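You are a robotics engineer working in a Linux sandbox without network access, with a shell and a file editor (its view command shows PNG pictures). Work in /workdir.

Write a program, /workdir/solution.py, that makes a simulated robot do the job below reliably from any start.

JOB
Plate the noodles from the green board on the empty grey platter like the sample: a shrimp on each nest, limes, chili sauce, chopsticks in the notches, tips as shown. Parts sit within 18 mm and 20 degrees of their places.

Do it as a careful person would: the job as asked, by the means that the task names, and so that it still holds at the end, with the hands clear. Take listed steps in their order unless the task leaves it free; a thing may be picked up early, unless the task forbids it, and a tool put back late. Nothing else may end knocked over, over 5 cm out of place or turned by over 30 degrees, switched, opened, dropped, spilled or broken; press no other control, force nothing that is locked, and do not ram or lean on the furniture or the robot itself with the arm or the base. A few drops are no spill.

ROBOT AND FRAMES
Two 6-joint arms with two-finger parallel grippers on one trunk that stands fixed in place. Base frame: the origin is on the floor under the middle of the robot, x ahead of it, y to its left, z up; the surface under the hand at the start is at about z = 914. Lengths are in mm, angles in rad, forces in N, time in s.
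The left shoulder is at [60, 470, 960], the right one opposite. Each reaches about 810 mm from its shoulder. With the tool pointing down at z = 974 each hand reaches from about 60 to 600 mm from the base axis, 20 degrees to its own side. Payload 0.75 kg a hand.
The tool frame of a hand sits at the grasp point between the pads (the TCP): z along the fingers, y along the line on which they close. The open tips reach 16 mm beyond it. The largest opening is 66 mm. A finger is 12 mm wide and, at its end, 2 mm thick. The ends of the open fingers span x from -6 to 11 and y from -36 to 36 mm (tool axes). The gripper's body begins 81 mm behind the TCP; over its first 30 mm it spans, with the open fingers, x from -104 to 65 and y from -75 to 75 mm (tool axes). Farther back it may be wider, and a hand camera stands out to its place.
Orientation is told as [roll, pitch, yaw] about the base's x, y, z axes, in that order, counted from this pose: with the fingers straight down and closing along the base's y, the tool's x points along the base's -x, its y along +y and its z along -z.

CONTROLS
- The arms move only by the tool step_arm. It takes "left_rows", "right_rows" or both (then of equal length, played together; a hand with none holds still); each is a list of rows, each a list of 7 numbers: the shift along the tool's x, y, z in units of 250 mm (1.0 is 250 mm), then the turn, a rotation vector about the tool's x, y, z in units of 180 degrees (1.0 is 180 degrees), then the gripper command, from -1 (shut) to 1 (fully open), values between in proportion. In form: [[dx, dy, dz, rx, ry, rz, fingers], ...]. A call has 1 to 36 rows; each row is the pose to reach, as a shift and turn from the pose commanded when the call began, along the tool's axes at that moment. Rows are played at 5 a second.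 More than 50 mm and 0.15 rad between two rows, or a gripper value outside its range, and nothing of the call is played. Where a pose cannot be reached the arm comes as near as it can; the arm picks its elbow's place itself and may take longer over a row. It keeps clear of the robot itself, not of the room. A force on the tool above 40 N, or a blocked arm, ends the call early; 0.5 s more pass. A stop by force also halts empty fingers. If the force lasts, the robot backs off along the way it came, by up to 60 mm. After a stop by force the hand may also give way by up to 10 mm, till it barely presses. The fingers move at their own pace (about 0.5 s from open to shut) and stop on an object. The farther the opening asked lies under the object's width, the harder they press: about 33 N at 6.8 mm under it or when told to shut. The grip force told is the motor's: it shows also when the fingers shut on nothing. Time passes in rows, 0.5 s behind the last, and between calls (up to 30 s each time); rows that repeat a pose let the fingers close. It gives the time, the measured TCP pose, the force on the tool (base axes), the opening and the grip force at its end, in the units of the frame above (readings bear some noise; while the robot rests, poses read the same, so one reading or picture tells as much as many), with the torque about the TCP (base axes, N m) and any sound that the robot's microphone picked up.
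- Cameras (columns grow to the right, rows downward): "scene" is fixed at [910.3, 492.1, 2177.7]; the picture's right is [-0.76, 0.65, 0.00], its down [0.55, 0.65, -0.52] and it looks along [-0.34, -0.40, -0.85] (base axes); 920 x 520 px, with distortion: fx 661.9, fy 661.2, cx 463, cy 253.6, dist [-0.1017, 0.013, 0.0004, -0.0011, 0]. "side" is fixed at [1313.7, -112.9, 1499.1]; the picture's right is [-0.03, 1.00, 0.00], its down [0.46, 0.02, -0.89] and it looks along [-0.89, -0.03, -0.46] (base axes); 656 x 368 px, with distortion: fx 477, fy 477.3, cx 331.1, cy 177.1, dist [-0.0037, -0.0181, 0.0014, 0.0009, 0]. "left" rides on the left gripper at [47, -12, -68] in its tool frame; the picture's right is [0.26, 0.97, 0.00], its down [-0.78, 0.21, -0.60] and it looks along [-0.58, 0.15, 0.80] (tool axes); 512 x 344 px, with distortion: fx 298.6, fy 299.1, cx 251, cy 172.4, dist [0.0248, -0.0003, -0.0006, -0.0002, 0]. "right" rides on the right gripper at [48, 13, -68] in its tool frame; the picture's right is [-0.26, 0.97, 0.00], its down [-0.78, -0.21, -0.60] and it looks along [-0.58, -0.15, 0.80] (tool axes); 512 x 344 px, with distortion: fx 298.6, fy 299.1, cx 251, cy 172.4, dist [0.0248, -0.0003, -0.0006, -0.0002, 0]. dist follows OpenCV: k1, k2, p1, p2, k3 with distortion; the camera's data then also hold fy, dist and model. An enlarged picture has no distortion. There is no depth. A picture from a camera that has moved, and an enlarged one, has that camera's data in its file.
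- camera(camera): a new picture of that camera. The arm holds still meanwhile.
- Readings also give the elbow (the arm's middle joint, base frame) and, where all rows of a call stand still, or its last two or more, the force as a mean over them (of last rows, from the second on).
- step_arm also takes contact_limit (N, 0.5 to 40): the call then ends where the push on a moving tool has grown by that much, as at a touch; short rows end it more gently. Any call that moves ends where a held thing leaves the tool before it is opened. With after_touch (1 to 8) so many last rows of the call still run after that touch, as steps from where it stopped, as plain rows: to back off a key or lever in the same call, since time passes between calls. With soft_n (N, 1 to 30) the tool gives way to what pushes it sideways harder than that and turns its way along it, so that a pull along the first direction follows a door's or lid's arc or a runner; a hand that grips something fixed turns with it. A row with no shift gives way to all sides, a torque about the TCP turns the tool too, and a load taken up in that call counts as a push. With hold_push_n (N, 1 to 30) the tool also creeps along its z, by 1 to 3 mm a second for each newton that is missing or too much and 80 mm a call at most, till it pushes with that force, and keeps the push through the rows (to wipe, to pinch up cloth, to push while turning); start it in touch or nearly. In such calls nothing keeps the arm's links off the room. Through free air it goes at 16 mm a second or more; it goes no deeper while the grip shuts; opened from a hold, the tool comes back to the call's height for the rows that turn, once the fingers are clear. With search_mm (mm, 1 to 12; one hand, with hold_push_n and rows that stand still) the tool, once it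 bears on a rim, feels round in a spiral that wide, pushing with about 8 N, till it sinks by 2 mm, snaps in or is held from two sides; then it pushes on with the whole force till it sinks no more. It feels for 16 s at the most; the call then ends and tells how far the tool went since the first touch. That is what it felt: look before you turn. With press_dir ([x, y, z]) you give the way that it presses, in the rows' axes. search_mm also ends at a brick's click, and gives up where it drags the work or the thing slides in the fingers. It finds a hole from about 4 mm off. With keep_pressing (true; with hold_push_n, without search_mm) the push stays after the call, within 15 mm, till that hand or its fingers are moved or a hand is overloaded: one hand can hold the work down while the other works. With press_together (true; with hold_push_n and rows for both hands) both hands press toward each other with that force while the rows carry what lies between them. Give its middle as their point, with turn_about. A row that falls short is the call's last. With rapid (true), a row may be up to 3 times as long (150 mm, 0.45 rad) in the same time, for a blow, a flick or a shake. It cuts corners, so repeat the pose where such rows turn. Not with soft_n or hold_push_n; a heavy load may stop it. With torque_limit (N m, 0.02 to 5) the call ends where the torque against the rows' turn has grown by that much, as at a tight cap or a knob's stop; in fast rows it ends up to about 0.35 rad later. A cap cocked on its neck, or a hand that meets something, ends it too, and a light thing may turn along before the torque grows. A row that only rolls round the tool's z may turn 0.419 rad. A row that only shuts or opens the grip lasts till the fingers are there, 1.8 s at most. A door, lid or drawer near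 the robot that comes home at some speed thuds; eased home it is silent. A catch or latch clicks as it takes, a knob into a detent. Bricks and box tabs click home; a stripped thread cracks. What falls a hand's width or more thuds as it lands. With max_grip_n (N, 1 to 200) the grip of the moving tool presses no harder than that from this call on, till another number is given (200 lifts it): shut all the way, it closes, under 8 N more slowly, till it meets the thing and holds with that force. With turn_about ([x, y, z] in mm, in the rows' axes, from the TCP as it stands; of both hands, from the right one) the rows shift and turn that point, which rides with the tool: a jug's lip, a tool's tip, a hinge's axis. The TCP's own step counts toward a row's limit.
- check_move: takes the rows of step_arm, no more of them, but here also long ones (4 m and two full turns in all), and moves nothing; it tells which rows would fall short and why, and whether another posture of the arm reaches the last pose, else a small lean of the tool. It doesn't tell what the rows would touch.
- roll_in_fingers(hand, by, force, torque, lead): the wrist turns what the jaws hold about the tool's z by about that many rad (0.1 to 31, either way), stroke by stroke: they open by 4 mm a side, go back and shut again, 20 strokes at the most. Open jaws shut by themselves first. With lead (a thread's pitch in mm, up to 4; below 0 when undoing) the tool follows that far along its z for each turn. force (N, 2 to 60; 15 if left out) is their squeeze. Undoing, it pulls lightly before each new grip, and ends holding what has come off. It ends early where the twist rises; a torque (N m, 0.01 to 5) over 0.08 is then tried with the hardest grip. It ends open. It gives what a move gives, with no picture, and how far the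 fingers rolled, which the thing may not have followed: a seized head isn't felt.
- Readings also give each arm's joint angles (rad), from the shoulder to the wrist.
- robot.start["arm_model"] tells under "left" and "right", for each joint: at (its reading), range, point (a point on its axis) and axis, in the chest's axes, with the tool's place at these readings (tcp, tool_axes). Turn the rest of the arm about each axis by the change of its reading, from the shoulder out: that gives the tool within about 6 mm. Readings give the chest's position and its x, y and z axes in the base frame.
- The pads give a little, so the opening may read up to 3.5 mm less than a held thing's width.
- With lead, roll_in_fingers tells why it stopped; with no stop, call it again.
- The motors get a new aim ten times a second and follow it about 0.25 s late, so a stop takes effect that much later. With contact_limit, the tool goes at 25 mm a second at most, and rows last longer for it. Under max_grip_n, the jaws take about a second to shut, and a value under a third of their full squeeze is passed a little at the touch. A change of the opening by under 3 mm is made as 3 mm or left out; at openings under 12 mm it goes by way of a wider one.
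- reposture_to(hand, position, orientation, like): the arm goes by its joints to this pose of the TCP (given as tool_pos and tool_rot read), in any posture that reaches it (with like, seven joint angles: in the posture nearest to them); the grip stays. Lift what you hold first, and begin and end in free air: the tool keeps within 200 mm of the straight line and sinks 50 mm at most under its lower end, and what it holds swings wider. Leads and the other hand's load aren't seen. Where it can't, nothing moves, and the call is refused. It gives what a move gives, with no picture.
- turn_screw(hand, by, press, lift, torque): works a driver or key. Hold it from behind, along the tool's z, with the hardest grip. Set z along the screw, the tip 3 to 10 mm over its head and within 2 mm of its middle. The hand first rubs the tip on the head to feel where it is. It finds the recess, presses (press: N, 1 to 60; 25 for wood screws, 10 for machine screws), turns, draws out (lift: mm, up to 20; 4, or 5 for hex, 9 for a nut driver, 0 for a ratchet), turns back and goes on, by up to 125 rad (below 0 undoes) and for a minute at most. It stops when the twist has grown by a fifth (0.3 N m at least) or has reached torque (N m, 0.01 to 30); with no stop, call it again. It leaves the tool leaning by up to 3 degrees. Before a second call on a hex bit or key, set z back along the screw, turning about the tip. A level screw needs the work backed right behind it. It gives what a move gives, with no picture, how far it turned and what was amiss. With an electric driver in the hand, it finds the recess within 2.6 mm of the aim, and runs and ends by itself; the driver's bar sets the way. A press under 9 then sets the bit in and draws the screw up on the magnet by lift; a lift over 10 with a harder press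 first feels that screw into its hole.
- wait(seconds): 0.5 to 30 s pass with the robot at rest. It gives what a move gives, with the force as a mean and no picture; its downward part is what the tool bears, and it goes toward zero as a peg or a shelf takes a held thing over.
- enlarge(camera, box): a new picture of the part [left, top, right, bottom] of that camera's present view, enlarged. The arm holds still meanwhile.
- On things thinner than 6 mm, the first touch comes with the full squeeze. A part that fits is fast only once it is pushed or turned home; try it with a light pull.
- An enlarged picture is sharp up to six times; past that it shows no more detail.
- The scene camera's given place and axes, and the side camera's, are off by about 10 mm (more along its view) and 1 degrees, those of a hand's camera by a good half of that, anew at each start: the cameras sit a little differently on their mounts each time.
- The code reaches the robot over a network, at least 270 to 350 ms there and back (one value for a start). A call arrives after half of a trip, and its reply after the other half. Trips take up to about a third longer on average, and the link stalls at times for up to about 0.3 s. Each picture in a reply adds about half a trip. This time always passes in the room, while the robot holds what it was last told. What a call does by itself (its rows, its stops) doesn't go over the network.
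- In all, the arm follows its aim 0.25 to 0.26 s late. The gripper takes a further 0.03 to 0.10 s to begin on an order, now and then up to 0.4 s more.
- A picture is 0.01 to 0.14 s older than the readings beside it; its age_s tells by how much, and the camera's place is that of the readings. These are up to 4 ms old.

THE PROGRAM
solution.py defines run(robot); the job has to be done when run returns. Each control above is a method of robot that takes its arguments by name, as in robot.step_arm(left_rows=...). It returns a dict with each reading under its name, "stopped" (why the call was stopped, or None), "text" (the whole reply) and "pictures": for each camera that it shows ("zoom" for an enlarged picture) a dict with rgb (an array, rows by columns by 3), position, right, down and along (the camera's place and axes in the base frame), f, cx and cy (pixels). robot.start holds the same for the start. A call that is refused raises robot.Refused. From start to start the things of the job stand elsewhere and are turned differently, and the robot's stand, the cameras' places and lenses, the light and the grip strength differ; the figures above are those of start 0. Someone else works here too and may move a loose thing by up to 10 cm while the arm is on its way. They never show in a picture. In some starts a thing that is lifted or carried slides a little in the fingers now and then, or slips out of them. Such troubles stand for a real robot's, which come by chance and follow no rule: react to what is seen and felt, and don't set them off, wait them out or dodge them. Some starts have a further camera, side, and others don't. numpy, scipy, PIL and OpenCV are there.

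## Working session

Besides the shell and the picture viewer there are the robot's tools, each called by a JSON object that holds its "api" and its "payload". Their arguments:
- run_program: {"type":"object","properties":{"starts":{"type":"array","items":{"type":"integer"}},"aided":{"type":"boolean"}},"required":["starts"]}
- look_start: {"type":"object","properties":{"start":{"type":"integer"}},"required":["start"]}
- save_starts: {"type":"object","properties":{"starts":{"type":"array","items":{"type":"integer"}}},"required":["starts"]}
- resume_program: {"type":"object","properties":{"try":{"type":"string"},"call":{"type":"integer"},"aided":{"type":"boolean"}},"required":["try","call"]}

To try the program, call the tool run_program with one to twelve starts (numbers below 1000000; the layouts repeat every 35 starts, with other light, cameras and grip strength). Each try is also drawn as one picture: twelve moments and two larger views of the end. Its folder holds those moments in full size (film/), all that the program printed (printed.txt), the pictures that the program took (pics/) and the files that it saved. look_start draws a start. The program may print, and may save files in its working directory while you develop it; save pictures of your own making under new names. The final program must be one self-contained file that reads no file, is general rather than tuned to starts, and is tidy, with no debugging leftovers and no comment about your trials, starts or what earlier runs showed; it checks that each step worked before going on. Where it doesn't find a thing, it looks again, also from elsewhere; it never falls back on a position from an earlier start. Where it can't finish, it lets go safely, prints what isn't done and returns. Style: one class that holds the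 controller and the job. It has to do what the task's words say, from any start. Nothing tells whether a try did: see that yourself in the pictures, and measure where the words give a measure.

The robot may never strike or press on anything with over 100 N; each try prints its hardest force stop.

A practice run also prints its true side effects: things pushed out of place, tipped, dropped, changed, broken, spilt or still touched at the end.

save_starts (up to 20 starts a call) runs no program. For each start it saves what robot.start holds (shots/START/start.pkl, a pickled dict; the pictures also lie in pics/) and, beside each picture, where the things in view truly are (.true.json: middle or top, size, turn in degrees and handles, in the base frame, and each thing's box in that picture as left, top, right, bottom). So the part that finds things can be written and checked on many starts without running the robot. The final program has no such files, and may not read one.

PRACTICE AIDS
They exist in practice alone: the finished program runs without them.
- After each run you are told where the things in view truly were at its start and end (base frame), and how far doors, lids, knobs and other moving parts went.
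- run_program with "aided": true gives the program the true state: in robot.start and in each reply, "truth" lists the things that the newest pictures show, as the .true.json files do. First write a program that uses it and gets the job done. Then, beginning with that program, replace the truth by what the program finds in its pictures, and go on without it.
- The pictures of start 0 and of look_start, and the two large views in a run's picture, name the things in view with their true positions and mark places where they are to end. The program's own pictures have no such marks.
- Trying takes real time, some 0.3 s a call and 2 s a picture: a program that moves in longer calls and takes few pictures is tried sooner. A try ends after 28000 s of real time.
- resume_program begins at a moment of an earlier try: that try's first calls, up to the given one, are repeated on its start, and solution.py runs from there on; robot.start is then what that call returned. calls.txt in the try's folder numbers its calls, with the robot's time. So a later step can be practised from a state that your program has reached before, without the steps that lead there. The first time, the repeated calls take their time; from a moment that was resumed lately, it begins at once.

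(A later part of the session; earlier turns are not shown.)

```bash
cd /workdir; cat src/b_see.py
```

```text
# The calibration is one vector. Each entry: its prior deviations.
CALIBRATION = {
    'scene': (12, 12, 20, 0.018, 0.018, 0.018),
    'platter': (25, 25, 0.08), 'board': (25, 25, 0.08),
    **{(hand, 'joints'): (0.012, 0.004, 0.005, 0.045, 0.035, 0.05) for hand in SIDE},
    **{(hand, 'base'): (5, 4, 1) for hand in SIDE},
    **{(hand, 'tool'): (0.8, 0.5, 0.5) for hand in SIDE},
    **{(hand, 'eye'): (4, 4, 7, 0.006, 0.006, 0.006) for hand in SIDE},
    **{(camera, 'shake'): (0.4, 0.4, 0.4, 0.002, 0.002, 0.002) for camera in ('scene', *SIDE)},
}
SLOT = {name: slice(end - len(CALIBRATION[name]), end)
        for name, end in zip(CALIBRATION, np.cumsum([len(entry) for entry in CALIBRATION.values()]))}
RELAY_COST, SHOVE_COST = 2.0, 7.0


class Plater:
    """The controller and the job."""

    def __init__(self, robot):
        self.robot, self.readings, self.rng = robot, robot.start, np.random.default_rng(0)
        self.spread = np.diag(np.concatenate(list(CALIBRATION.values())) ** 2.0)
        self.state = np.zeros(len(self.spread))
        self.white = {camera: np.array([0.2, 0.35, 5.0]) for camera in ('scene', *SIDE)}
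        self.mount = {hand: inverse(self.read_tool(hand)) @ develop(robot.start['pictures'][hand], self.white[hand]).told
                      for hand in SIDE}
        self.scene_mount = develop(robot.start['pictures']['scene'], self.white['scene']).told
        self.aim = {hand: joints_of(hand, self.read_tool(hand)) for hand in SIDE}
        self.grip, self.aim_spread = dict.fromkeys(SIDE, 1.0), dict.fromkeys(SIDE, AIM_SPREAD)
        self.things, self.held, self.failed_grips, self.tries = [], None, [], dict.fromkeys(KINDS, 0)
        self.front_edge, self.notch_vote = (0, 0, 230), 0.0
        self.map_ground()

    # -------------------------------------------------------------------------------------- where things are

    def read_tool(self, hand):
        axes = Rotation.from_euler('xyz', self.readings[hand + '_tool_rot']).as_matrix() @ DOWN
        return pose(axes, self.readings[hand + '_tool_pos'])

    def true_tool(self, hand, joints, state):
        tool = tool_of(hand, joints + state[..., SLOT[hand, 'joints']]) @ self.flange(hand, state)
        return shifted(tool, state[..., SLOT[hand, 'base']])

    @staticmethod
    def flange(hand, state):
        return pose(position=state[..., SLOT[hand, 'tool']]) @ twist(state[..., SLOT[hand, 'shake']])

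    def tool(self, hand):
        """Where the tool truly is."""
        return self.true_tool(hand, joints_of(hand, self.read_tool(hand)), self.state)

    def joints_for(self, hand, tool):
        """The joint readings at which the tool is truly at this pose."""
        tool = shifted(tool, -self.state[SLOT[hand, 'base']]) @ inverse(self.flange(hand, self.state))
        return joints_of(hand, tool) - self.state[SLOT[hand, 'joints']]

    def eye(self, hand, state):
        return self.mount[hand] @ twist(state[..., SLOT[hand, 'eye']])

    def camera(self, view, state):
        if view.name == 'scene':
            return view.told @ twist(state[..., SLOT['scene']] + state[..., SLOT['scene', 'shake']])
        joints = joints_of(view.name, view.told @ inverse(self.mount[view.name]))
        return self.true_tool(view.name, joints, state) @ self.eye(view.name, state)

    def tray(self, name, state=None):
        place = (self.state if state is None else state)[..., SLOT[name]]
        return pose(about(Z, place[..., 2]), place * (1, 1, 0) + COUNTER * Z)

    def nearest_tray(self, thing):
        return min(TRAYS, key=lambda name: (np.abs((inverse(self.tray(name)) @ thing.pose)[:2, 3]) - np.array(TRAY_SIZE[name]) / 2).max())

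    def forget(self, name, value=0.0):
        slot = SLOT[name]
        self.state[slot], self.spread[slot], self.spread[:, slot] = value, 0, 0
        self.spread[slot, slot] = np.diag(np.square(CALIBRATION[name]))

    def map_ground(self):
        self.ground = np.full(MAP_SIZE[::-1], COUNTER, np.float32)
        for name, heights in RELIEFS.items():
            back = 2 * (inverse(self.tray(name)) @ pose(position=np.append(MAP_ORIGIN, 0)))[:2, [0, 1, 3]]
            back[:, 2] += np.array(heights.shape[::-1]) // 2
            laid = cv2.warpAffine(heights, back, MAP_SIZE, flags=cv2.INTER_NEAREST | cv2.WARP_INVERSE_MAP)
            self.ground = np.maximum(self.ground, COUNTER + laid)
        x, y = np.meshgrid(*(np.arange(size, dtype=np.float32) + origin for size, origin in zip(MAP_SIZE, MAP_ORIGIN)))
        inland = x - np.polyval(self.front_edge, y)
        sample = transform(self.tray('platter'), TRAYS['platter'].pieces[0])[:, 1].min() - 15
        vacant = np.minimum(COUNTER_DEPTH - inland, y - sample)
        self.room = np.minimum(inland, vacant).astype(np.float32)
        self.wider_ground = {margin: grown(self.ground, margin) for margin in (2, 6, 14)}
        self.wider_ground[14][vacant < -20] = COUNTER + SURROUNDINGS

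    def others(self, thing):
        return [other for other in self.things if other is not thing]

    def knows(self, thing):
        return any(other is thing for other in self.things)

    def missing(self):
        known = [thing.kind for thing in self.things + [self.held] * bool(self.held)]
        return [name for name, kind in KINDS.items() if known.count(name) < kind.count]

    def support(self, kind):
        """The height map that a part of this kind can lie on."""
        return with_things(self.ground, [thing for thing in self.things if kind == 'shrimp' and thing.kind == 'nest'])

    # -------------------------------------------------------------------------------------- seeing

    def picture(self, camera, points=None):
        """A new view; of the scene camera enlarged so that it just shows these points."""
        if points is None:
            picture = self.robot.camera(camera=camera)['pictures'][camera]
        else:
            lens = self.robot.start['pictures'][camera]
            seen = transform(inverse(self.scene_mount @ twist(self.state[SLOT['scene']])), points)
            flat = seen[:, :2] / seen[:, 2:]
            pixels = flat * (1 + lens['dist'][0] * (flat ** 2).sum(1, keepdims=True)) * lens['f'] + (lens['cx'], lens['cy'])
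            whole = np.array(lens['rgb'].shape[1::-1])
            size = whole * np.clip((np.ptp(pixels, axis=0) / whole).max(), 1 / 6, 1)
            corner = np.clip((pixels.min(0) + pixels.max(0) - size) / 2, 0, whole - size)
            picture = self.robot.enlarge(camera=camera, box=[int(v) for v in (*corner, *(corner + size))])['pictures']['zoom']
        view = develop(picture, self.white[camera])
        view.name, self.white[camera] = camera, view.white
        self.forget((camera, 'shake'))
        view.pose, view.frame = self.camera(view, self.state), view.hidden
        if camera in SIDE:
            view.opening = self.readings[camera + '_gripper_width']
            self.hide_fingers(view)
        return view

    def finger_sights(self, view):
        dark = np.clip(-4 * view.colour[..., 2] - 1.4, view.chance['robot'], 1)
        return [Record(view=view, shape=shape, evidence=dark, hidden=view.frame, spacing=1,
                       place=lambda state, y=side * view.opening / 2: inverse(self.eye(view.name, state)) @ pose(position=y * Y))
                for side, shape in FINGERS.items()]

    def hide_fingers(self, view):
        view.hidden = view.frame | (cv2.dilate(view.black.view(np.uint8), np.ones((7, 7), np.uint8)) > 0)
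        for sight in self.finger_sights(view):
            view.hidden |= silhouette(view, sight.shape, sight.place(self.state), 4)

    def fit_fingers(self, hand, views):
        """Find the place of a hand's camera on the hand, from the best of several first guesses."""
        fits = []
        for view in views:
            view.hidden = view.frame
        sights = [sight for view in views[::2] for sight in self.finger_sights(view)]
        for guess in grid((-8, 0, 8), (-4, 4), (-9, 9)):
            self.forget((hand, 'eye'), np.append(guess, (0, 0, 0)))
            state, spread = fit_outlines(sights, self.state, self.spread, (12, 10, 8, 6, 4, 3, 2, 1, 0.7))
            fits.append((np.nan_to_num([sight.share for sight in sights]).mean(), state, spread))
        share, self.state, self.spread = max(fits, key=lambda fit: fit[0])
        self.fits = fits
        for view in views:
            self.hide_fingers(view)
        return share > 0.75

    def find_tray(self, view, name):
        """Find a tray anew, as a rectangle of its colour and size. The sample's platter shows less of the colour."""
        chance, spots = from_above(view, view.chance[name] * ~view.hidden, COUNTER + 12, 4)
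        chance[spots[..., 0] < 250] = 0
        old, offsets = self.state[SLOT[name]].copy(), grid(*[np.arange(-240, 241, 4)] * 2)[:, ::-1]
        near = np.linalg.norm(spots - old[:2], axis=-1) < 150 if old.any() else spots[..., 0] < 620
        found = []
        for angle in old[2] + np.radians(np.arange(-90, 90, 2)):
            out = (np.abs(offsets @ about(Z, angle)[:2, :2]) - np.array(TRAY_SIZE[name]) / 2).max(1).reshape(121, 121)
            inside, border, ring = out < 0, (out < 0) & (out > -20), (out > 4) & (out < 24)
            template = (inside / inside.sum() + border / border.sum()) / 2 - ring / ring.sum()
            score = cv2.filter2D(chance, -1, template, borderType=cv2.BORDER_CONSTANT)[near]
            found.append((score.max(), (*spots[near][score.argmax()], angle)))
        score, place = max(found)
        self.score = score
        if score > 0.35:
            riders = [thing for thing in self.things if self.nearest_tray(thing) == name]
            before = self.tray(name)
            self.forget(name, place)
            for thing in riders:
                thing.pose = self.tray(name) @ inverse(before) @ thing.pose
            self.map_ground()
        return score > 0.35

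    def find_front_edge(self, view):
        """Find the gentle curve along which the bright counter begins."""
        curves, y = grid(np.arange(4) * 1e-4, np.arange(-0.21, 0.13, 0.015), np.arange(210, 350, 3)), np.arange(-300, 550, 20)
        points = np.stack(np.broadcast_arrays(curves @ np.vander(y, 3).T, y, COUNTER), -1)
        bright = np.clip(1.3 + 4 * view.colour[..., 2], 0, 1)
        inside, outside = (lookup(bright, project(view, transform(inverse(view.pose), points + step * X))) for step in (4, -4))
        self.front_edge = curves[(inside - outside).mean(1).argmax()]
        self.map_ground()

    def cover(self, view, things, margin=3):
        hidden = view.hidden.copy()
        for thing in things:
            hidden |= silhouette(view, KINDS[thing.kind].shape, inverse(view.pose) @ thing.pose, margin)
        return hidden

    def tray_sights(self, view):
        """The platter is seen by the top of its rim, the board together with its dark sides."""
        hidden = self.cover(view, self.things + [self.held] * bool(self.held))
        evidence = {name: np.exp(-((view.colour[..., :2] - np.float32(SURFACES[name][:2])) ** 2).sum(-1) / 0.013)
                    for name in TRAYS}
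        evidence['board'] = np.clip(-5 * view.colour[..., 2] - 1.75, evidence['board'], 1)
        return [Record(name=name, view=view, shape=shape, hidden=hidden, spacing=4, evidence=evidence[name],
                       place=lambda state, name=name: inverse(self.camera(view, state)) @ self.tray(name, state))
                for name, shape in TRAYS.items()]

    def fit_trays(self, views, reaches):
        """Refine the calibration on the trays' outlines. Gives the sights that do not match."""
        sights = [sight for view in views for sight in self.tray_sights(view)]
        state, spread = fit_outlines(sights, self.state, self.spread, reaches)
        wrong = [sight for sight in sights if sight.share < 0.4]
        self.sights = sights
        if wrong:
            state, spread = fit_outlines([sight for sight in sights if sight.share >= 0.4], self.state, self.spread, reaches)
        for thing in self.things:
            nearest = self.nearest_tray(thing)
            thing.pose = self.tray(nearest, state) @ inverse(self.tray(nearest)) @ thing.pose
        self.state, self.spread = state, spread
        for view in views:
            view.pose = self.camera(view, state)
        self.map_ground()
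        return wrong

    def orient_board(self, view):
        """Turn the board's frame so that its rests lie under the red chopsticks."""
        strip = grid(np.arange(-130, 20, 2), np.arange(-105, -40), (BOARD_TOP + 18,))
        placed = inverse(view.pose) @ self.tray('board')
        here, opposite = (lookup(view.chance['red'], project(view, transform(placed, strip * (k, k, 1)))).sum() for k in (1, -1))
        if opposite > here:
            self.state[SLOT['board']][2] += np.pi
            self.map_ground()

    def weigh_notches(self, view):
        """Add to the vote on which end of the platter has the notches: there the rim's brightness varies."""
        rims = np.array([grid(end * np.arange(96, 147), side * np.array([80.5, 82, 83.5]), (17,))
                         for end in (1, -1) for side in (1, -1)])
        pixels = project(view, transform(inverse(view.pose) @ self.tray('platter'), rims))
        if not lookup(self.cover(view, self.things).view(np.uint8), pixels, cv2.INTER_NEAREST).any():
            light = lookup(view.colour, pixels)[..., 2].reshape(2, 2, -1, 3)
            variation = np.abs(light[:, :, 3:] - light[:, :, :-3]).mean((1, 2, 3))
            self.notch_vote += np.log(variation[0] / variation[1])

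    def judge(self, view, kind, hidden, near):
        """A function that lays poses of a part down and tells how well they match the picture."""
        evidence, heights, back = evidence_for(view, kind, hidden), self.support(kind), inverse(view.pose)
        area = agreement(view, kind, evidence, back @ near)[1].mean() * (1 - NEUTRAL)

        def judge(poses):
            poses = lowered(KINDS[kind].shape, poses, heights)
            rise = poses[..., 2, 3] - near[..., 2, 3].mean()
            return poses, agreement(view, kind, evidence, back @ poses)[0] / area - 0.015 * rise
        return judge

    def quality(self, view, thing, hidden):
        """The share of a thing that is in view, and how well that share matches (1 is best)."""
        placed = inverse(view.pose) @ thing.pose
        evidence = evidence_for(view, thing.kind, hidden)
        match, area = agreement(view, thing.kind, evidence, placed)
        evidence[~hidden] = NEUTRAL + 1
        visible = agreement(view, thing.kind, evidence, placed)[0]
        return visible / area, match / max(visible, 1e-6) / (1 - NEUTRAL)

    def seat(self, thing):
        """Lay a thing level on its support where it cannot be leaning, or hardly is. Gives whether it lies level."""
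        shape, heights = KINDS[thing.kind].shape, self.support(thing.kind)
        level = levelled(shape, thing.pose, heights)
        even = np.ptp(height_at(heights, transform(level, shape.skin * (1.1, 1.1, 1)))) < 1
        offset = np.abs((transform(level, shape.skin) - transform(thing.pose, shape.skin))[:, 2]).max()
        if offset < (12 if even else 4):
            thing.pose = level
        return thing.pose is level

    def polish(self, view, thing, hidden):
        """Fit a thing's outline. Gives the share of it that was found."""
        level = thing is not self.held and self.seat(thing)
        kind, placed = KINDS[thing.kind], inverse(view.pose) @ thing.pose
        evidence = np.minimum(evidence_for(view, thing.kind, view.frame).max(-1), 1)
        sight = Record(view=view, shape=kind.shape, evidence=evidence, hidden=hidden, spacing=2,
                       place=lambda step: placed @ twist(step))
        doubt = kind.doubt * ((1, 1, 0.2, 0.2, 0.2, 1) if level else (1, 1, 0.3, 0.6, 0.6, 1) if thing is self.held else 1)
        step = fit_outlines([sight], np.zeros(6), np.diag(doubt ** 2), (3, 3, 2, 2, 1.5, 1.2))[0]
        thing.edge = sight.share
        if sight.share > 0.35:
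            thing.pose = thing.pose @ twist(step)
            if level:
                self.seat(thing)
        return np.nan_to_num(sight.share)

    def in_front(self, view, thing):
        distance = [np.linalg.norm(other.pose[:3, 3] - view.pose[:3, 3]) - 2 * other.pose[2, 3]
                    for other in (thing, *self.things)]
        nearer = [other for other, d in zip(self.things, distance[1:]) if d < distance[0] and other is not thing]
        return nearer + [self.held] * bool(self.held)

    def track(self, view, focus):
        """Refine the thing in focus. Follow other things that have clearly moved, and drop those that are gone."""
        for thing in list(self.things):
            hidden, before = self.cover(view, self.in_front(view, thing)), thing.pose
            visible, match = self.quality(view, thing, hidden)
            distance = np.linalg.norm(before[:3, 3] - view.pose[:3, 3])
            shown = visible > (0.3 if view.name == 'scene' else 0.85) and self.quality(view, thing, view.hidden)[0] > 0.97
            if not (visible > 0.12 if thing is focus else shown) or distance > view.f / 0.8:
                continue
            judge = self.judge(view, thing.kind, hidden, before)
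            moved = Record(kind=thing.kind, pose=climb(judge, before[None], KINDS[thing.kind].play * 0.6, 7, self.rng)[0])
            new_visible, new_match = self.quality(view, moved, hidden)
            if new_match * new_visible > (match + 0.08) * visible:
                thing.pose, match = moved.pose, new_match
            thing.match = match
            if match < (0.25 if thing.kind == 'nest' else 0.5):
                self.things = self.others(thing)
                continue
            self.polish(view, thing, hidden)
            old, new = project(view, transform(inverse(view.pose) @ np.array([before, thing.pose]), KINDS[thing.kind].shape.skin))
            if thing is not focus and np.linalg.norm(new - old, axis=1).max() * distance / view.f < 3.5:
                thing.pose = before

    def detect(self, view):
        """Look for the parts that are not known yet."""
        for name in self.missing():
            guesses = None
            for attempt in range(KINDS[name].count + 2):
                others = [thing for thing in self.things if not (name == 'shrimp' and thing.kind == 'nest')]
                hidden, found = self.cover(view, others + [self.held] * bool(self.held), 1), []
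                guesses = guesses or self.guesses(view, name, hidden)
                for starts in next(guesses, ()) if name in self.missing() else ():
                    judge = self.judge(view, name, hidden, starts)
                    thing = Record(kind=name, pose=climb(judge, starts, KINDS[name].play, 12, self.rng)[0])
                    visible, thing.match = self.quality(view, thing, hidden)
                    if visible > 0.5 and thing.match > 0.7 and self.quality(view, thing, view.frame)[0] > 0.85:
                        edge = self.polish(view, thing, self.cover(view, self.in_front(view, thing)))
                        found += [(thing.match + edge, thing)] * bool(edge > 0.25)
                if found:
                    self.things.append(max(found, key=lambda pair: pair[0])[1])

    def guesses(self, view, name, hidden):
        """For each likely place of a part, as seen from above, yield groups of starting poses."""
        kind, heights = KINDS[name], self.support(name)[::2, ::2]
        evidence = evidence_for(view, name, hidden)[..., 0] * ~hidden
        if name == 'shrimp':
            evidence += view.chance['red'] * ~hidden
        elif name != 'stick':
            evidence = evidence_for(view, name, hidden).max(-1) * ~hidden
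        above, spots = from_above(view, evidence, heights + kind.half, 2)
        above[self.room[::2, ::2] < -10] = 0
        above[np.linalg.norm(spots - view.pose[:2, 3], axis=-1) > view.f / 0.6] = 0
        angles, size = np.linspace(0, 2 * np.pi, 90 if name == 'stick' else 1, endpoint=False), 57 if name == 'stick' else 16
        responses = []
        for angle in angles:
            points = kind.shape.points[kind.shape.parts == 0] if name == 'stick' else kind.shape.points
            template = np.zeros((2 * size + 1,) * 2, np.float32)
            hull = cv2.convexHull(np.round((points @ about(Z, angle).T)[:, :2] / 2 + size).astype(np.int32))
            cv2.fillConvexPoly(template, hull, 1)
            responses.append(cv2.filter2D(above, -1, template / template.sum(), borderType=cv2.BORDER_CONSTANT))
        response, angle_at = np.max(responses, 0), angles[np.argmax(responses, 0)]
        while response.max() > 0.3:
            at = np.unravel_index(response.argmax(), response.shape)
            spot, angle = np.append(spots[at], heights[at] + kind.half), angle_at[at]
            local = (spots - spots[at]) @ about(Z, angle)[:2, :2]
            response[np.linalg.norm(local / ((12, 130) if name == 'stick' else 36), axis=-1) < 1] = 0
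            if name == 'stick':
                yield pose(about(Z, np.array([angle, angle + np.pi])), spot - np.outer((0, 50), about(Z, angle)[:, 1]))[:, None]
            else:
                yield pose(about(Z, np.linspace(0, 2 * np.pi, 2 if kind.round else 8, endpoint=False)), spot)[None]

    def observe(self, view, focus=None):
        """Learn all that a view shows. Gives the names of the trays that are not where they were."""
        for name in TRAYS:
            self.spread[SLOT[name], SLOT[name]] += np.diag(np.square([0.4, 0.4, 0.002]))
        moved = [sight.name for sight in self.fit_trays([view], (4, 3, 2, 1.5))]
        if not moved or view.name != 'scene':
            self.track(view, focus)
            self.detect(view)
        return moved
```

```bash
cd /workdir; cat src/c_plan.py src/d_move.py
```

```text
    # -------------------------------------------------------------------------------------- planning

    def obstacles(self, things):
        """Height maps of the trays and these things: with a tight margin, with an easy one, and for travel."""
        return Record(**{name: with_things(self.wider_ground[margin], things, margin) + np.float32(FLOOR_GAP)
                         for name, margin in (('tight', 2), ('easy', 6), ('far', 14))})

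    def strain(self, hand, tools, openings, widths, obstacles):
        """The cost of tool poses: infinite out of reach or in collision, else low where upright and roomy."""
        joints = self.joints_for(hand, tools)
        possible = ((joints > JOINT_RANGE[0]) & (joints < JOINT_RANGE[1])).all(-1) & (lean(tools) > np.pi - 1)
        costs, tools, joints = np.full(possible.shape, np.inf), tools[possible], joints[possible]
        if len(tools):
            openings, widths = (np.broadcast_to(values, possible.shape)[possible] for values in (openings, widths))
            fingers = np.concatenate([fingers_at(tools, openings), fingers_at(tools, widths, FINGER_POINTS[:6])], 1)
            tight, easy, body, far = ((points[..., 2] - height_at(heights, points)).min(-1) for points, heights in (
                (fingers, obstacles.tight), (fingers, obstacles.easy),
                (transform(tools, BODY_POINTS), obstacles.easy), (transform(tools, BODY_POINTS), obstacles.far)))
            cost = ((np.pi - lean(tools)) / 0.6) ** 2 + 4 * np.maximum(0.8 - joints[:, 2], 0) + (joints[:, 5] / 5) ** 2
            costs[possible] = np.where((tight > 0) & (body > 5), cost + (easy < 0) + (far < 15), np.inf)
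        return costs

    def holds(self, hand, kind, placed, turns, obstacles, which=slice(None)):
        """For a part at these poses, each grip's cost and tool pose, with the best of the turns."""
        grips = GRIPS[kind]
        tools = (placed[..., None, :, :] @ turns.poses)[..., None, :, :] @ grips.tools[which]
        costs = self.strain(hand, tools, grips.openings[which], grips.widths[which], obstacles) + turns.costs[:, None]
        return costs.min(-2), np.take_along_axis(tools, costs.argmin(-2)[..., None, :, None, None], -4)[..., 0, :, :, :]

    def pick_costs(self, hand, thing):
        grips = GRIPS[thing.kind]
        costs, tools = self.holds(hand, thing.kind, thing.pose, AS_IT_LIES[thing.kind], self.obstacles(self.others(thing)))
        for failed in self.failed_grips:
            costs = costs + np.exp(-((difference(failed, tools) / np.repeat((25, 0.25), 3)) ** 2).sum(-1))
        if thing.kind == 'lime' and lean(thing.pose) > 0.1:
            costs = costs + 2 * SHOVE_COST * (grips.heights > 0)
        return costs + grips.costs, tools

    def put_costs(self, hand, kind, goal, things):
        return self.holds(hand, kind, goal, LEEWAY[kind], self.obstacles(things))[0]

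    def free_spots(self, kind, others):
        """Poses between the arms at which a part can be set down for a while, and their costs."""
        shape, spots = KINDS[kind].shape, grid(np.arange(300, 561, 15), np.arange(-210, 211, 15), (0,))
        distance = np.max([np.linalg.norm((spots - shoulder(hand))[:, :2], axis=1) for hand in SIDE], 0)
        angles = np.radians([0] if KINDS[kind].round else range(0, 360, 20))
        poses, base = pose(about(Z, angles), spots[:, None]), shape.points[shape.normals[:, 2] < -0.5]
        feet = transform(poses, base[::len(base) // 30])
        level = height_at(self.wider_ground[6], feet).max(-1)
        borne = (height_at(-grown(-self.ground, 6), feet) == level[..., None]).mean(-1)
        free = height_at(with_things(np.zeros_like(self.ground), others, 20), feet).max(-1) == 0
        poses[..., 2, 3] = level - shape.skin[:, 2].min()
        room = height_at(self.room, feet).min(-1)
        costs = 4 * (1 - borne) + 0.6 * (level == COUNTER) + np.maximum(60 - room, 0) / 20
        costs = np.where(free & (borne > 0.75) & (room > (15 if kind == 'stick' else 35)), costs, np.inf)
        order, chosen = np.argsort(costs.min(1) + distance / 30), []
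        for k in order[np.isfinite(costs.min(1)[order])]:
            if len(chosen) < 16 and all(np.linalg.norm(spots[k] - spots[other]) > 25 for other in chosen):
                chosen.append(k)
        usable = np.isfinite(costs[chosen])
        return poses[chosen][usable], costs[chosen][usable]

    def by_spots(self, hand, kind, costs, spots, obstacles):
        """For each spot, the least cost of a move between it and the pose that these grip costs are for."""
        costs = np.where((GRIPS[kind].heights > FLOOR_GAP) | (kind == 'lime'), costs, np.inf)
        order = np.argsort(costs)
        firsts = np.sort(np.unique(GRIPS[kind].families[order], return_index=True)[1])
        which = order[firsts][np.isfinite(costs[order[firsts]])][:30]
        if not len(which) or not len(spots):
            return np.full(len(spots), np.inf)
        return (self.holds(hand, kind, spots, FOR_A_WHILE[kind], obstacles, which)[0] + costs[which]).min(-1)

    def route(self, thing, goal):
        """The best next move toward a goal: straight there, or to a free spot from which another grip gets there."""
        kind, others = thing.kind, self.others(thing)
        picks = {hand: self.pick_costs(hand, thing)[0] for hand in SIDE}
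        puts = {hand: self.put_costs(hand, kind, goal, others) for hand in SIDE}
        moves = [Record(cost=(picks[hand] + puts[hand]).min(), hand=hand, goal=goal) for hand in SIDE]
        if min(move.cost for move in moves) > RELAY_COST:
            obstacles = self.obstacles(others)
            spots, costs = self.free_spots(kind, others)
            costs = costs + np.min([self.by_spots(hand, kind, puts[hand] + GRIPS[kind].costs, spots, obstacles)
                                    for hand in SIDE], 0)
            for hand in SIDE if len(spots) else ():
                total = costs + self.by_spots(hand, kind, picks[hand], spots, obstacles)
                moves.append(Record(cost=total.min() + RELAY_COST, hand=hand, goal=spots[total.argmin()]))
        move = min(moves, key=lambda move: move.cost)
        move.thing, move.final, move.path = thing, move.goal is goal, None
        if kind in ('lime', 'shrimp') and (np.isinf(move.cost) or min(costs.min() for costs in picks.values()) > SHOVE_COST):
            return self.plan_shove(thing) or move
        return move

    def plan_shove(self, thing):
        """A push with the inside of a finger that takes a thing onto level, open ground, and never up a step. Or None."""
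        middle, others = thing.pose[:3, 3], self.others(thing)
        skin, obstacles = KINDS[thing.kind].shape.skin @ thing.pose[:3, :3].T, self.obstacles(others)
        crowd, level, moves = with_things(self.ground, others, 5), height_at(self.ground, middle + skin).max(), []
        tilts, flips = np.radians(grid(TILTS[::2], (0, 180))).T
        for angle, length in product(np.radians(range(0, 360, 15)), (25, 35, 45, 60)):
            way = about(Z, angle) @ Y
            end, swept = middle + length * way, middle + skin + np.linspace(8, length, 8)[:, None, None] * way
            uneven = [np.ptp(height_at(crowd, end + scale * skin)) > 1 for scale in (1.15, 1.5, 1.9)]
            room = height_at(self.room, end[None])[0]
            if uneven[0] or room < 30 or height_at(crowd, swept).max() > level:
                continue
            back, front = (skin @ way).min(), (skin @ way).max()
            opening = min(front - back + 14, OPEN)
            steps = np.linspace((front + back) / 2, back + length + opening / 2, 10)
            axes = about(Z, angle) @ about(Y, tilts) @ DOWN @ about(Z, flips)
            tools = pose(axes[:, None], middle + np.outer(steps, way)) @ pose(position=-TIP)
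            fingers = fingers_at(tools, opening)
            tools = shifted(tools, ((height_at(self.wider_ground[6], fingers) - fingers[..., 2]).max(-1) + 2.5)[..., None] * Z)
            remote = min(np.linalg.norm((end - shoulder(hand))[:2]) for hand in SIDE)
            cost = SHOVE_COST + length / 40 + 0.6 * sum(uneven) + max(remote - 560, 0) / 25 + max(60 - room, 0) / 15
            for hand in SIDE:
                costs = self.strain(hand, tools, opening, opening, obstacles).max(-1)
                moves.append(Record(cost=cost + costs.min(), hand=hand, thing=thing, path=tools[costs.argmin()], opening=opening))
        return min((move for move in moves if np.isfinite(move.cost)), key=lambda move: move.cost, default=None)

    def choose_grip(self, move, near=None):
        """The best grip for a move, if possible close to a tool pose that was chosen before. None if it is a bad one."""
        thing = move.thing
        costs, tools = self.pick_costs(move.hand, thing)
        costs = costs + self.put_costs(move.hand, thing.kind, move.goal, self.others(thing))
        if near is not None:
            costs = costs + np.minimum(2 * np.linalg.norm(difference(near, tools)[:, 3:], axis=1), 1)
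        k, grips = costs.argmin(), GRIPS[thing.kind]
        return Record(tool=tools[k], width=grips.widths[k], opening=grips.openings[k]) if costs[k] < move.cost + 5 else None

    def places(self):
        """The sample's places on the empty platter, each with the thing that fills it, if any."""
        places = []
        for kind, x, y, degrees in SAMPLE:
            place = Record(kind=kind, pose=self.tray('platter') @ pose(about(Z, np.radians(degrees)), (x, y, 0)), ready=True)
            if kind == 'shrimp':
                nest = next(other.thing for other in places if np.linalg.norm((other.pose - place.pose)[:2, 3]) < 5)
                place.ready = nest is not None
                place.pose[:2, 3] = nest.pose[:2, 3] if nest else place.pose[:2, 3]
            place.pose = lowered(KINDS[kind].shape, place.pose, self.support(kind) if place.ready else self.ground + 30)
            place.thing = next((thing for thing in self.things if self.fills(thing, place)), None)
            places.append(place)
        return places

    @staticmethod
    def fills(thing, place):
        if thing.kind != place.kind or not place.ready:
            return False
        offset = inverse(place.pose) @ thing.pose
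        if thing.kind == 'stick':
            ends = transform(offset, np.outer((-1, 1), 82 * Y))
            return np.abs(ends[:, 0]).max() < 4 and offset[1, 1] > 0 and abs(offset[1, 3]) < 11
        turned = 0 if KINDS[thing.kind].round else abs(heading(offset))
        return np.linalg.norm(offset[:3, 3]) < 11 and turned < np.radians(14) and lean(offset) < 0.3

    def ease(self, place, things):
        return min((self.put_costs(hand, place.kind, place.pose, things) + GRIPS[place.kind].costs).min() for hand in SIDE)

    def next_move(self, places):
        """Follow the task's order, but put off a part that keeps failing or would be badly in the way of a later one."""
        done = [place.thing for place in places if place.thing]
        empty = [place for place in places if not place.thing]
        costs = [self.ease(place, done) for place in empty]
        kinds = sorted(KINDS, key=lambda name: self.tries[name] // (7 * KINDS[name].count))
        queue = [place for _, place in sorted(zip(costs, empty), key=lambda pair: (kinds.index(pair[1].kind), -pair[0]))]
        for strict in (True, False):
            for place in queue:
                added = [place] + [other for other in empty if not other.ready and
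                                   np.linalg.norm((other.pose - place.pose)[:2, 3]) < 5]
                if not place.ready or strict and any(
                        self.ease(other, done + added) > cost + 2.5 for other, cost in zip(empty, costs)
                        if 5 < np.linalg.norm((other.pose - place.pose)[:2, 3]) < 170):
                    continue
                loose = [thing for thing in self.things if thing.kind == place.kind and not any(thing is t for t in done)]
                moves = [self.route(thing, place.pose) for thing in loose if self.is_free(place, thing)]
                move = min(moves, key=lambda move: move.cost, default=None)
                if move and np.isfinite(move.cost):
                    return move
        return None

    def is_free(self, place, thing):
        """Whether nothing but this thing lies on a place."""
        points = transform(place.pose, KINDS[place.kind].shape.skin)
        heights = with_things(np.zeros_like(self.ground), self.others(thing))
        return (height_at(heights, points) < points[:, 2] + 4).all()

    # -------------------------------------------------------------------------------------- moving

    def within_reach(self, hand, tools):
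        """The poses, drawn toward the shoulder as far as the arm's length and the wrist's bend ask."""
        for _ in range(15):
            wrist = wrist_of(hand, tools) - self.state[SLOT[hand, 'base']]
            too_far = np.linalg.norm(wrist[..., :2], axis=-1) - np.sqrt(STRETCH ** 2 - wrist[..., 2] ** 2)
            too_bent = self.joints_for(hand, tools)[..., 4] - (JOINT_STOPS[1, 4] - 0.04)
            pull = np.where(too_far > 0.1, too_far, np.maximum(110 * too_bent, 0))
            if pull.max() < 0.1:
                break
            tools = shifted(tools, -pull[..., None] * unit(wrist * (1, 1, 0)))
        return tools

    def play(self, hand, aims, **limits):
        """Command these joint angles, one in each row. Gives whether all were played."""
        for first in range(0, len(aims), 36):
            steps = difference(tool_of(hand, self.aim[hand]), tool_of(hand, np.array(aims[first:first + 36])))
            rows = np.c_[steps / np.repeat((250, np.pi), 3), np.full(len(steps), self.grip[hand])]
            try:
                self.readings = self.robot.step_arm(**{hand + '_rows': rows.tolist()}, **limits)
            except self.robot.Refused:
                return False
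            self.aim[hand] = aims[first + len(steps) - 1]
            if self.readings['stopped'] or 'out of reach' in self.readings['text']:
                self.aim[hand], self.aim_spread[hand] = joints_of(hand, self.read_tool(hand)), AIM_SPREAD
                return False
        return True

    def move(self, hand, waypoints, pace, touching=False):
        """Lead the tool on straight lines through true poses, at a pace in mm a row. Gives whether it was not stopped.

        Each joint's aim is set ahead by its sag and its friction. What is left of an error corrects the next
        aims, unless the move is meant to end in a touch.
        """
        path, aims = [], [self.aim[hand]]
        for start, end in zip([self.tool(hand), *waypoints], waypoints):
            step = difference(start, end)
            count = int(max(np.linalg.norm(step[:3]) / pace, np.linalg.norm(step[3:]) / min(pace / 200, 0.13))) + 1
            path.extend(start @ twist(np.outer(np.arange(1, count + 1) / count, step)))
        joints = before = joints_of(hand, self.read_tool(hand))
        lead = self.aim[hand] + slack(hand, joints)[0] - joints
        way = np.unwrap([joints, *self.joints_for(hand, self.within_reach(hand, np.array(path)))], axis=0)
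        for wanted in way[1:].clip(*JOINT_STOPS):
            sag, band = slack(hand, wanted)
            moving = np.abs(wanted - joints) > 4e-4
            lead = np.where(moving, np.sign(wanted - joints) * band, np.clip(lead, -band, band))
            joints = np.where(moving, wanted, joints)
            aims.extend(in_rows(hand, aims[-1], joints - sag + lead))
        if not self.play(hand, aims[1:]):
            return False
        if not touching:
            self.learn_aim(hand, joints_of(hand, self.read_tool(hand)) - joints, joints != before)
        return True

    def learn_aim(self, hand, error, driven):
        """Rows count from a commanded pose that is not told. Estimate it from the joints' errors (a Kalman step)."""
        def corrected(step):
            return joints_of(hand, MIDDLE @ twist(step) @ inverse(MIDDLE) @ tool_of(hand, self.aim[hand]))
        slopes = (corrected(1e-5 * np.eye(6)) - corrected(np.zeros(6))).T / 1e-5
        spread, noise = self.aim_spread[hand] + AIM_DRIFT, np.diag(np.where(driven, 1, 25) * JOINT_SCATTER ** 2)
        total = slopes @ spread @ slopes.T + noise
        total += noise * max(error @ np.linalg.solve(total, error) / 12 - 1, 0)
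        gain = spread @ slopes.T @ np.linalg.inv(total)
        self.aim[hand], self.aim_spread[hand] = corrected(gain @ error), spread - gain @ slopes @ spread

    def miss(self, hand, target):
        """How far the tool is from a target."""
        return np.linalg.norm(self.tool(hand)[:3, 3] - self.within_reach(hand, target)[:3, 3])

    def settle(self, hand, target, pace):
        """Go to the target and correct what is left of an error. Gives whether the tool got there."""
        for attempt in range(3):
            if not self.move(hand, [target], pace) or self.miss(hand, target) > 8:
                return False
            if self.miss(hand, target) < 1.5:
                break
        return self.miss(hand, target) < 3.5

    def upward_push(self, hand):
        """The push from below on the tool as the shoulder feels it: of all joints, it shows the least friction."""
        arm = (self.tool(hand)[:3, 3] - shoulder(hand)) / 1000
        moment = np.cross(arm, self.readings[hand + '_contact_force']) + self.readings[hand + '_ft_torque']
        return np.cross(Z, moment) @ arm / (arm[:2] @ arm[:2])

    def touch_down(self, hand, target):
        """Go on a little past the target, until the floor is felt. Gives whether the tool was not stopped."""
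        for depth in range(1, 8):
            if not self.move(hand, [shifted(target, -depth * Z)], 3, touching=True):
                return False
            if self.upward_push(hand) > 3.5:
                break
        return True

    def set_fingers(self, hand, opening, **limits):
        self.grip[hand] = 2 * opening / OPEN - 1
        self.play(hand, [self.aim[hand]] * 2, **limits)
        return self.readings[hand + '_gripper_width']

    def headroom(self, hand, tools, heights):
        """How far the hand and its load are above the height map at these poses."""
        opening = max(self.readings[hand + '_gripper_width'], (self.grip[hand] + 1) * OPEN / 2)
        points = [fingers_at(tools, opening), transform(tools, BODY_POINTS)]
        if self.held:
            points.append(transform(tools @ self.held.in_hand, KINDS[self.held.kind].shape.skin))
        points = np.concatenate(points, -2)
        return (points[..., 2] - height_at(heights, points)).min(-1)

    def travel(self, hand, target, pace=36):
        """Rise as far as things on the way ask, swing over by the joints with the load level, and come down.

        Gives whether the tool got there.
        """
        heights = self.obstacles(self.things).far
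        for attempt in range(3):
            start = self.tool(hand)
            ends = joints_of(hand, np.array([start, self.within_reach(hand, target)]))
            swing = np.linalg.norm(target[:3, 3] - start[:3, 3]) / pace + np.abs(ends[1] - ends[0]).max() / 0.2
            arc = tool_of(hand, np.linspace(*ends, int(swing) + 2))
            for _ in range(3 if self.held else 0):
                ups = (arc @ self.held.in_hand)[:, :3, 2]
                arc[:, :3, :3] = turn(np.cross(ups, unit(np.linspace(ups[0], ups[-1], len(arc))))) @ arc[:, :3, :3]
            for _ in range(2):
                arc = self.within_reach(hand, arc)
                needed = arc[:, 2, 3] + np.maximum(12 - self.headroom(hand, arc, heights), 0)
                arc[:, 2, 3] = (needed - 0.4 * np.linalg.norm(arc[:, None, :2, 3] - arc[:, :2, 3], axis=-1)).max(1)
            easy_start = shifted(start, min(8, arc[0, 2, 3] - start[2, 3]) * Z)
            easy_end = shifted(target, min(10, arc[-1, 2, 3] - target[2, 3]) * Z)
            if self.move(hand, [easy_start, *arc, easy_end, target], pace) and self.miss(hand, target) < 7:
                return True
            if self.held and not self.still_holds(hand):
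                break
        return False

    def still_holds(self, hand):
        """Whether the fingers are still as far apart as the held part keeps them."""
        return self.set_fingers(hand, 0) > 0.6 * self.held.width

    def park(self, hand):
        """Take an empty hand out of the scene camera's view and out of the other arm's way."""
        target = pose(about(Z, -0.9 * SIDE[hand]) @ DOWN, (250, -700 * SIDE[hand], 1140))
        if self.miss(hand, target) > 40:
            self.travel(hand, target, 42)
```

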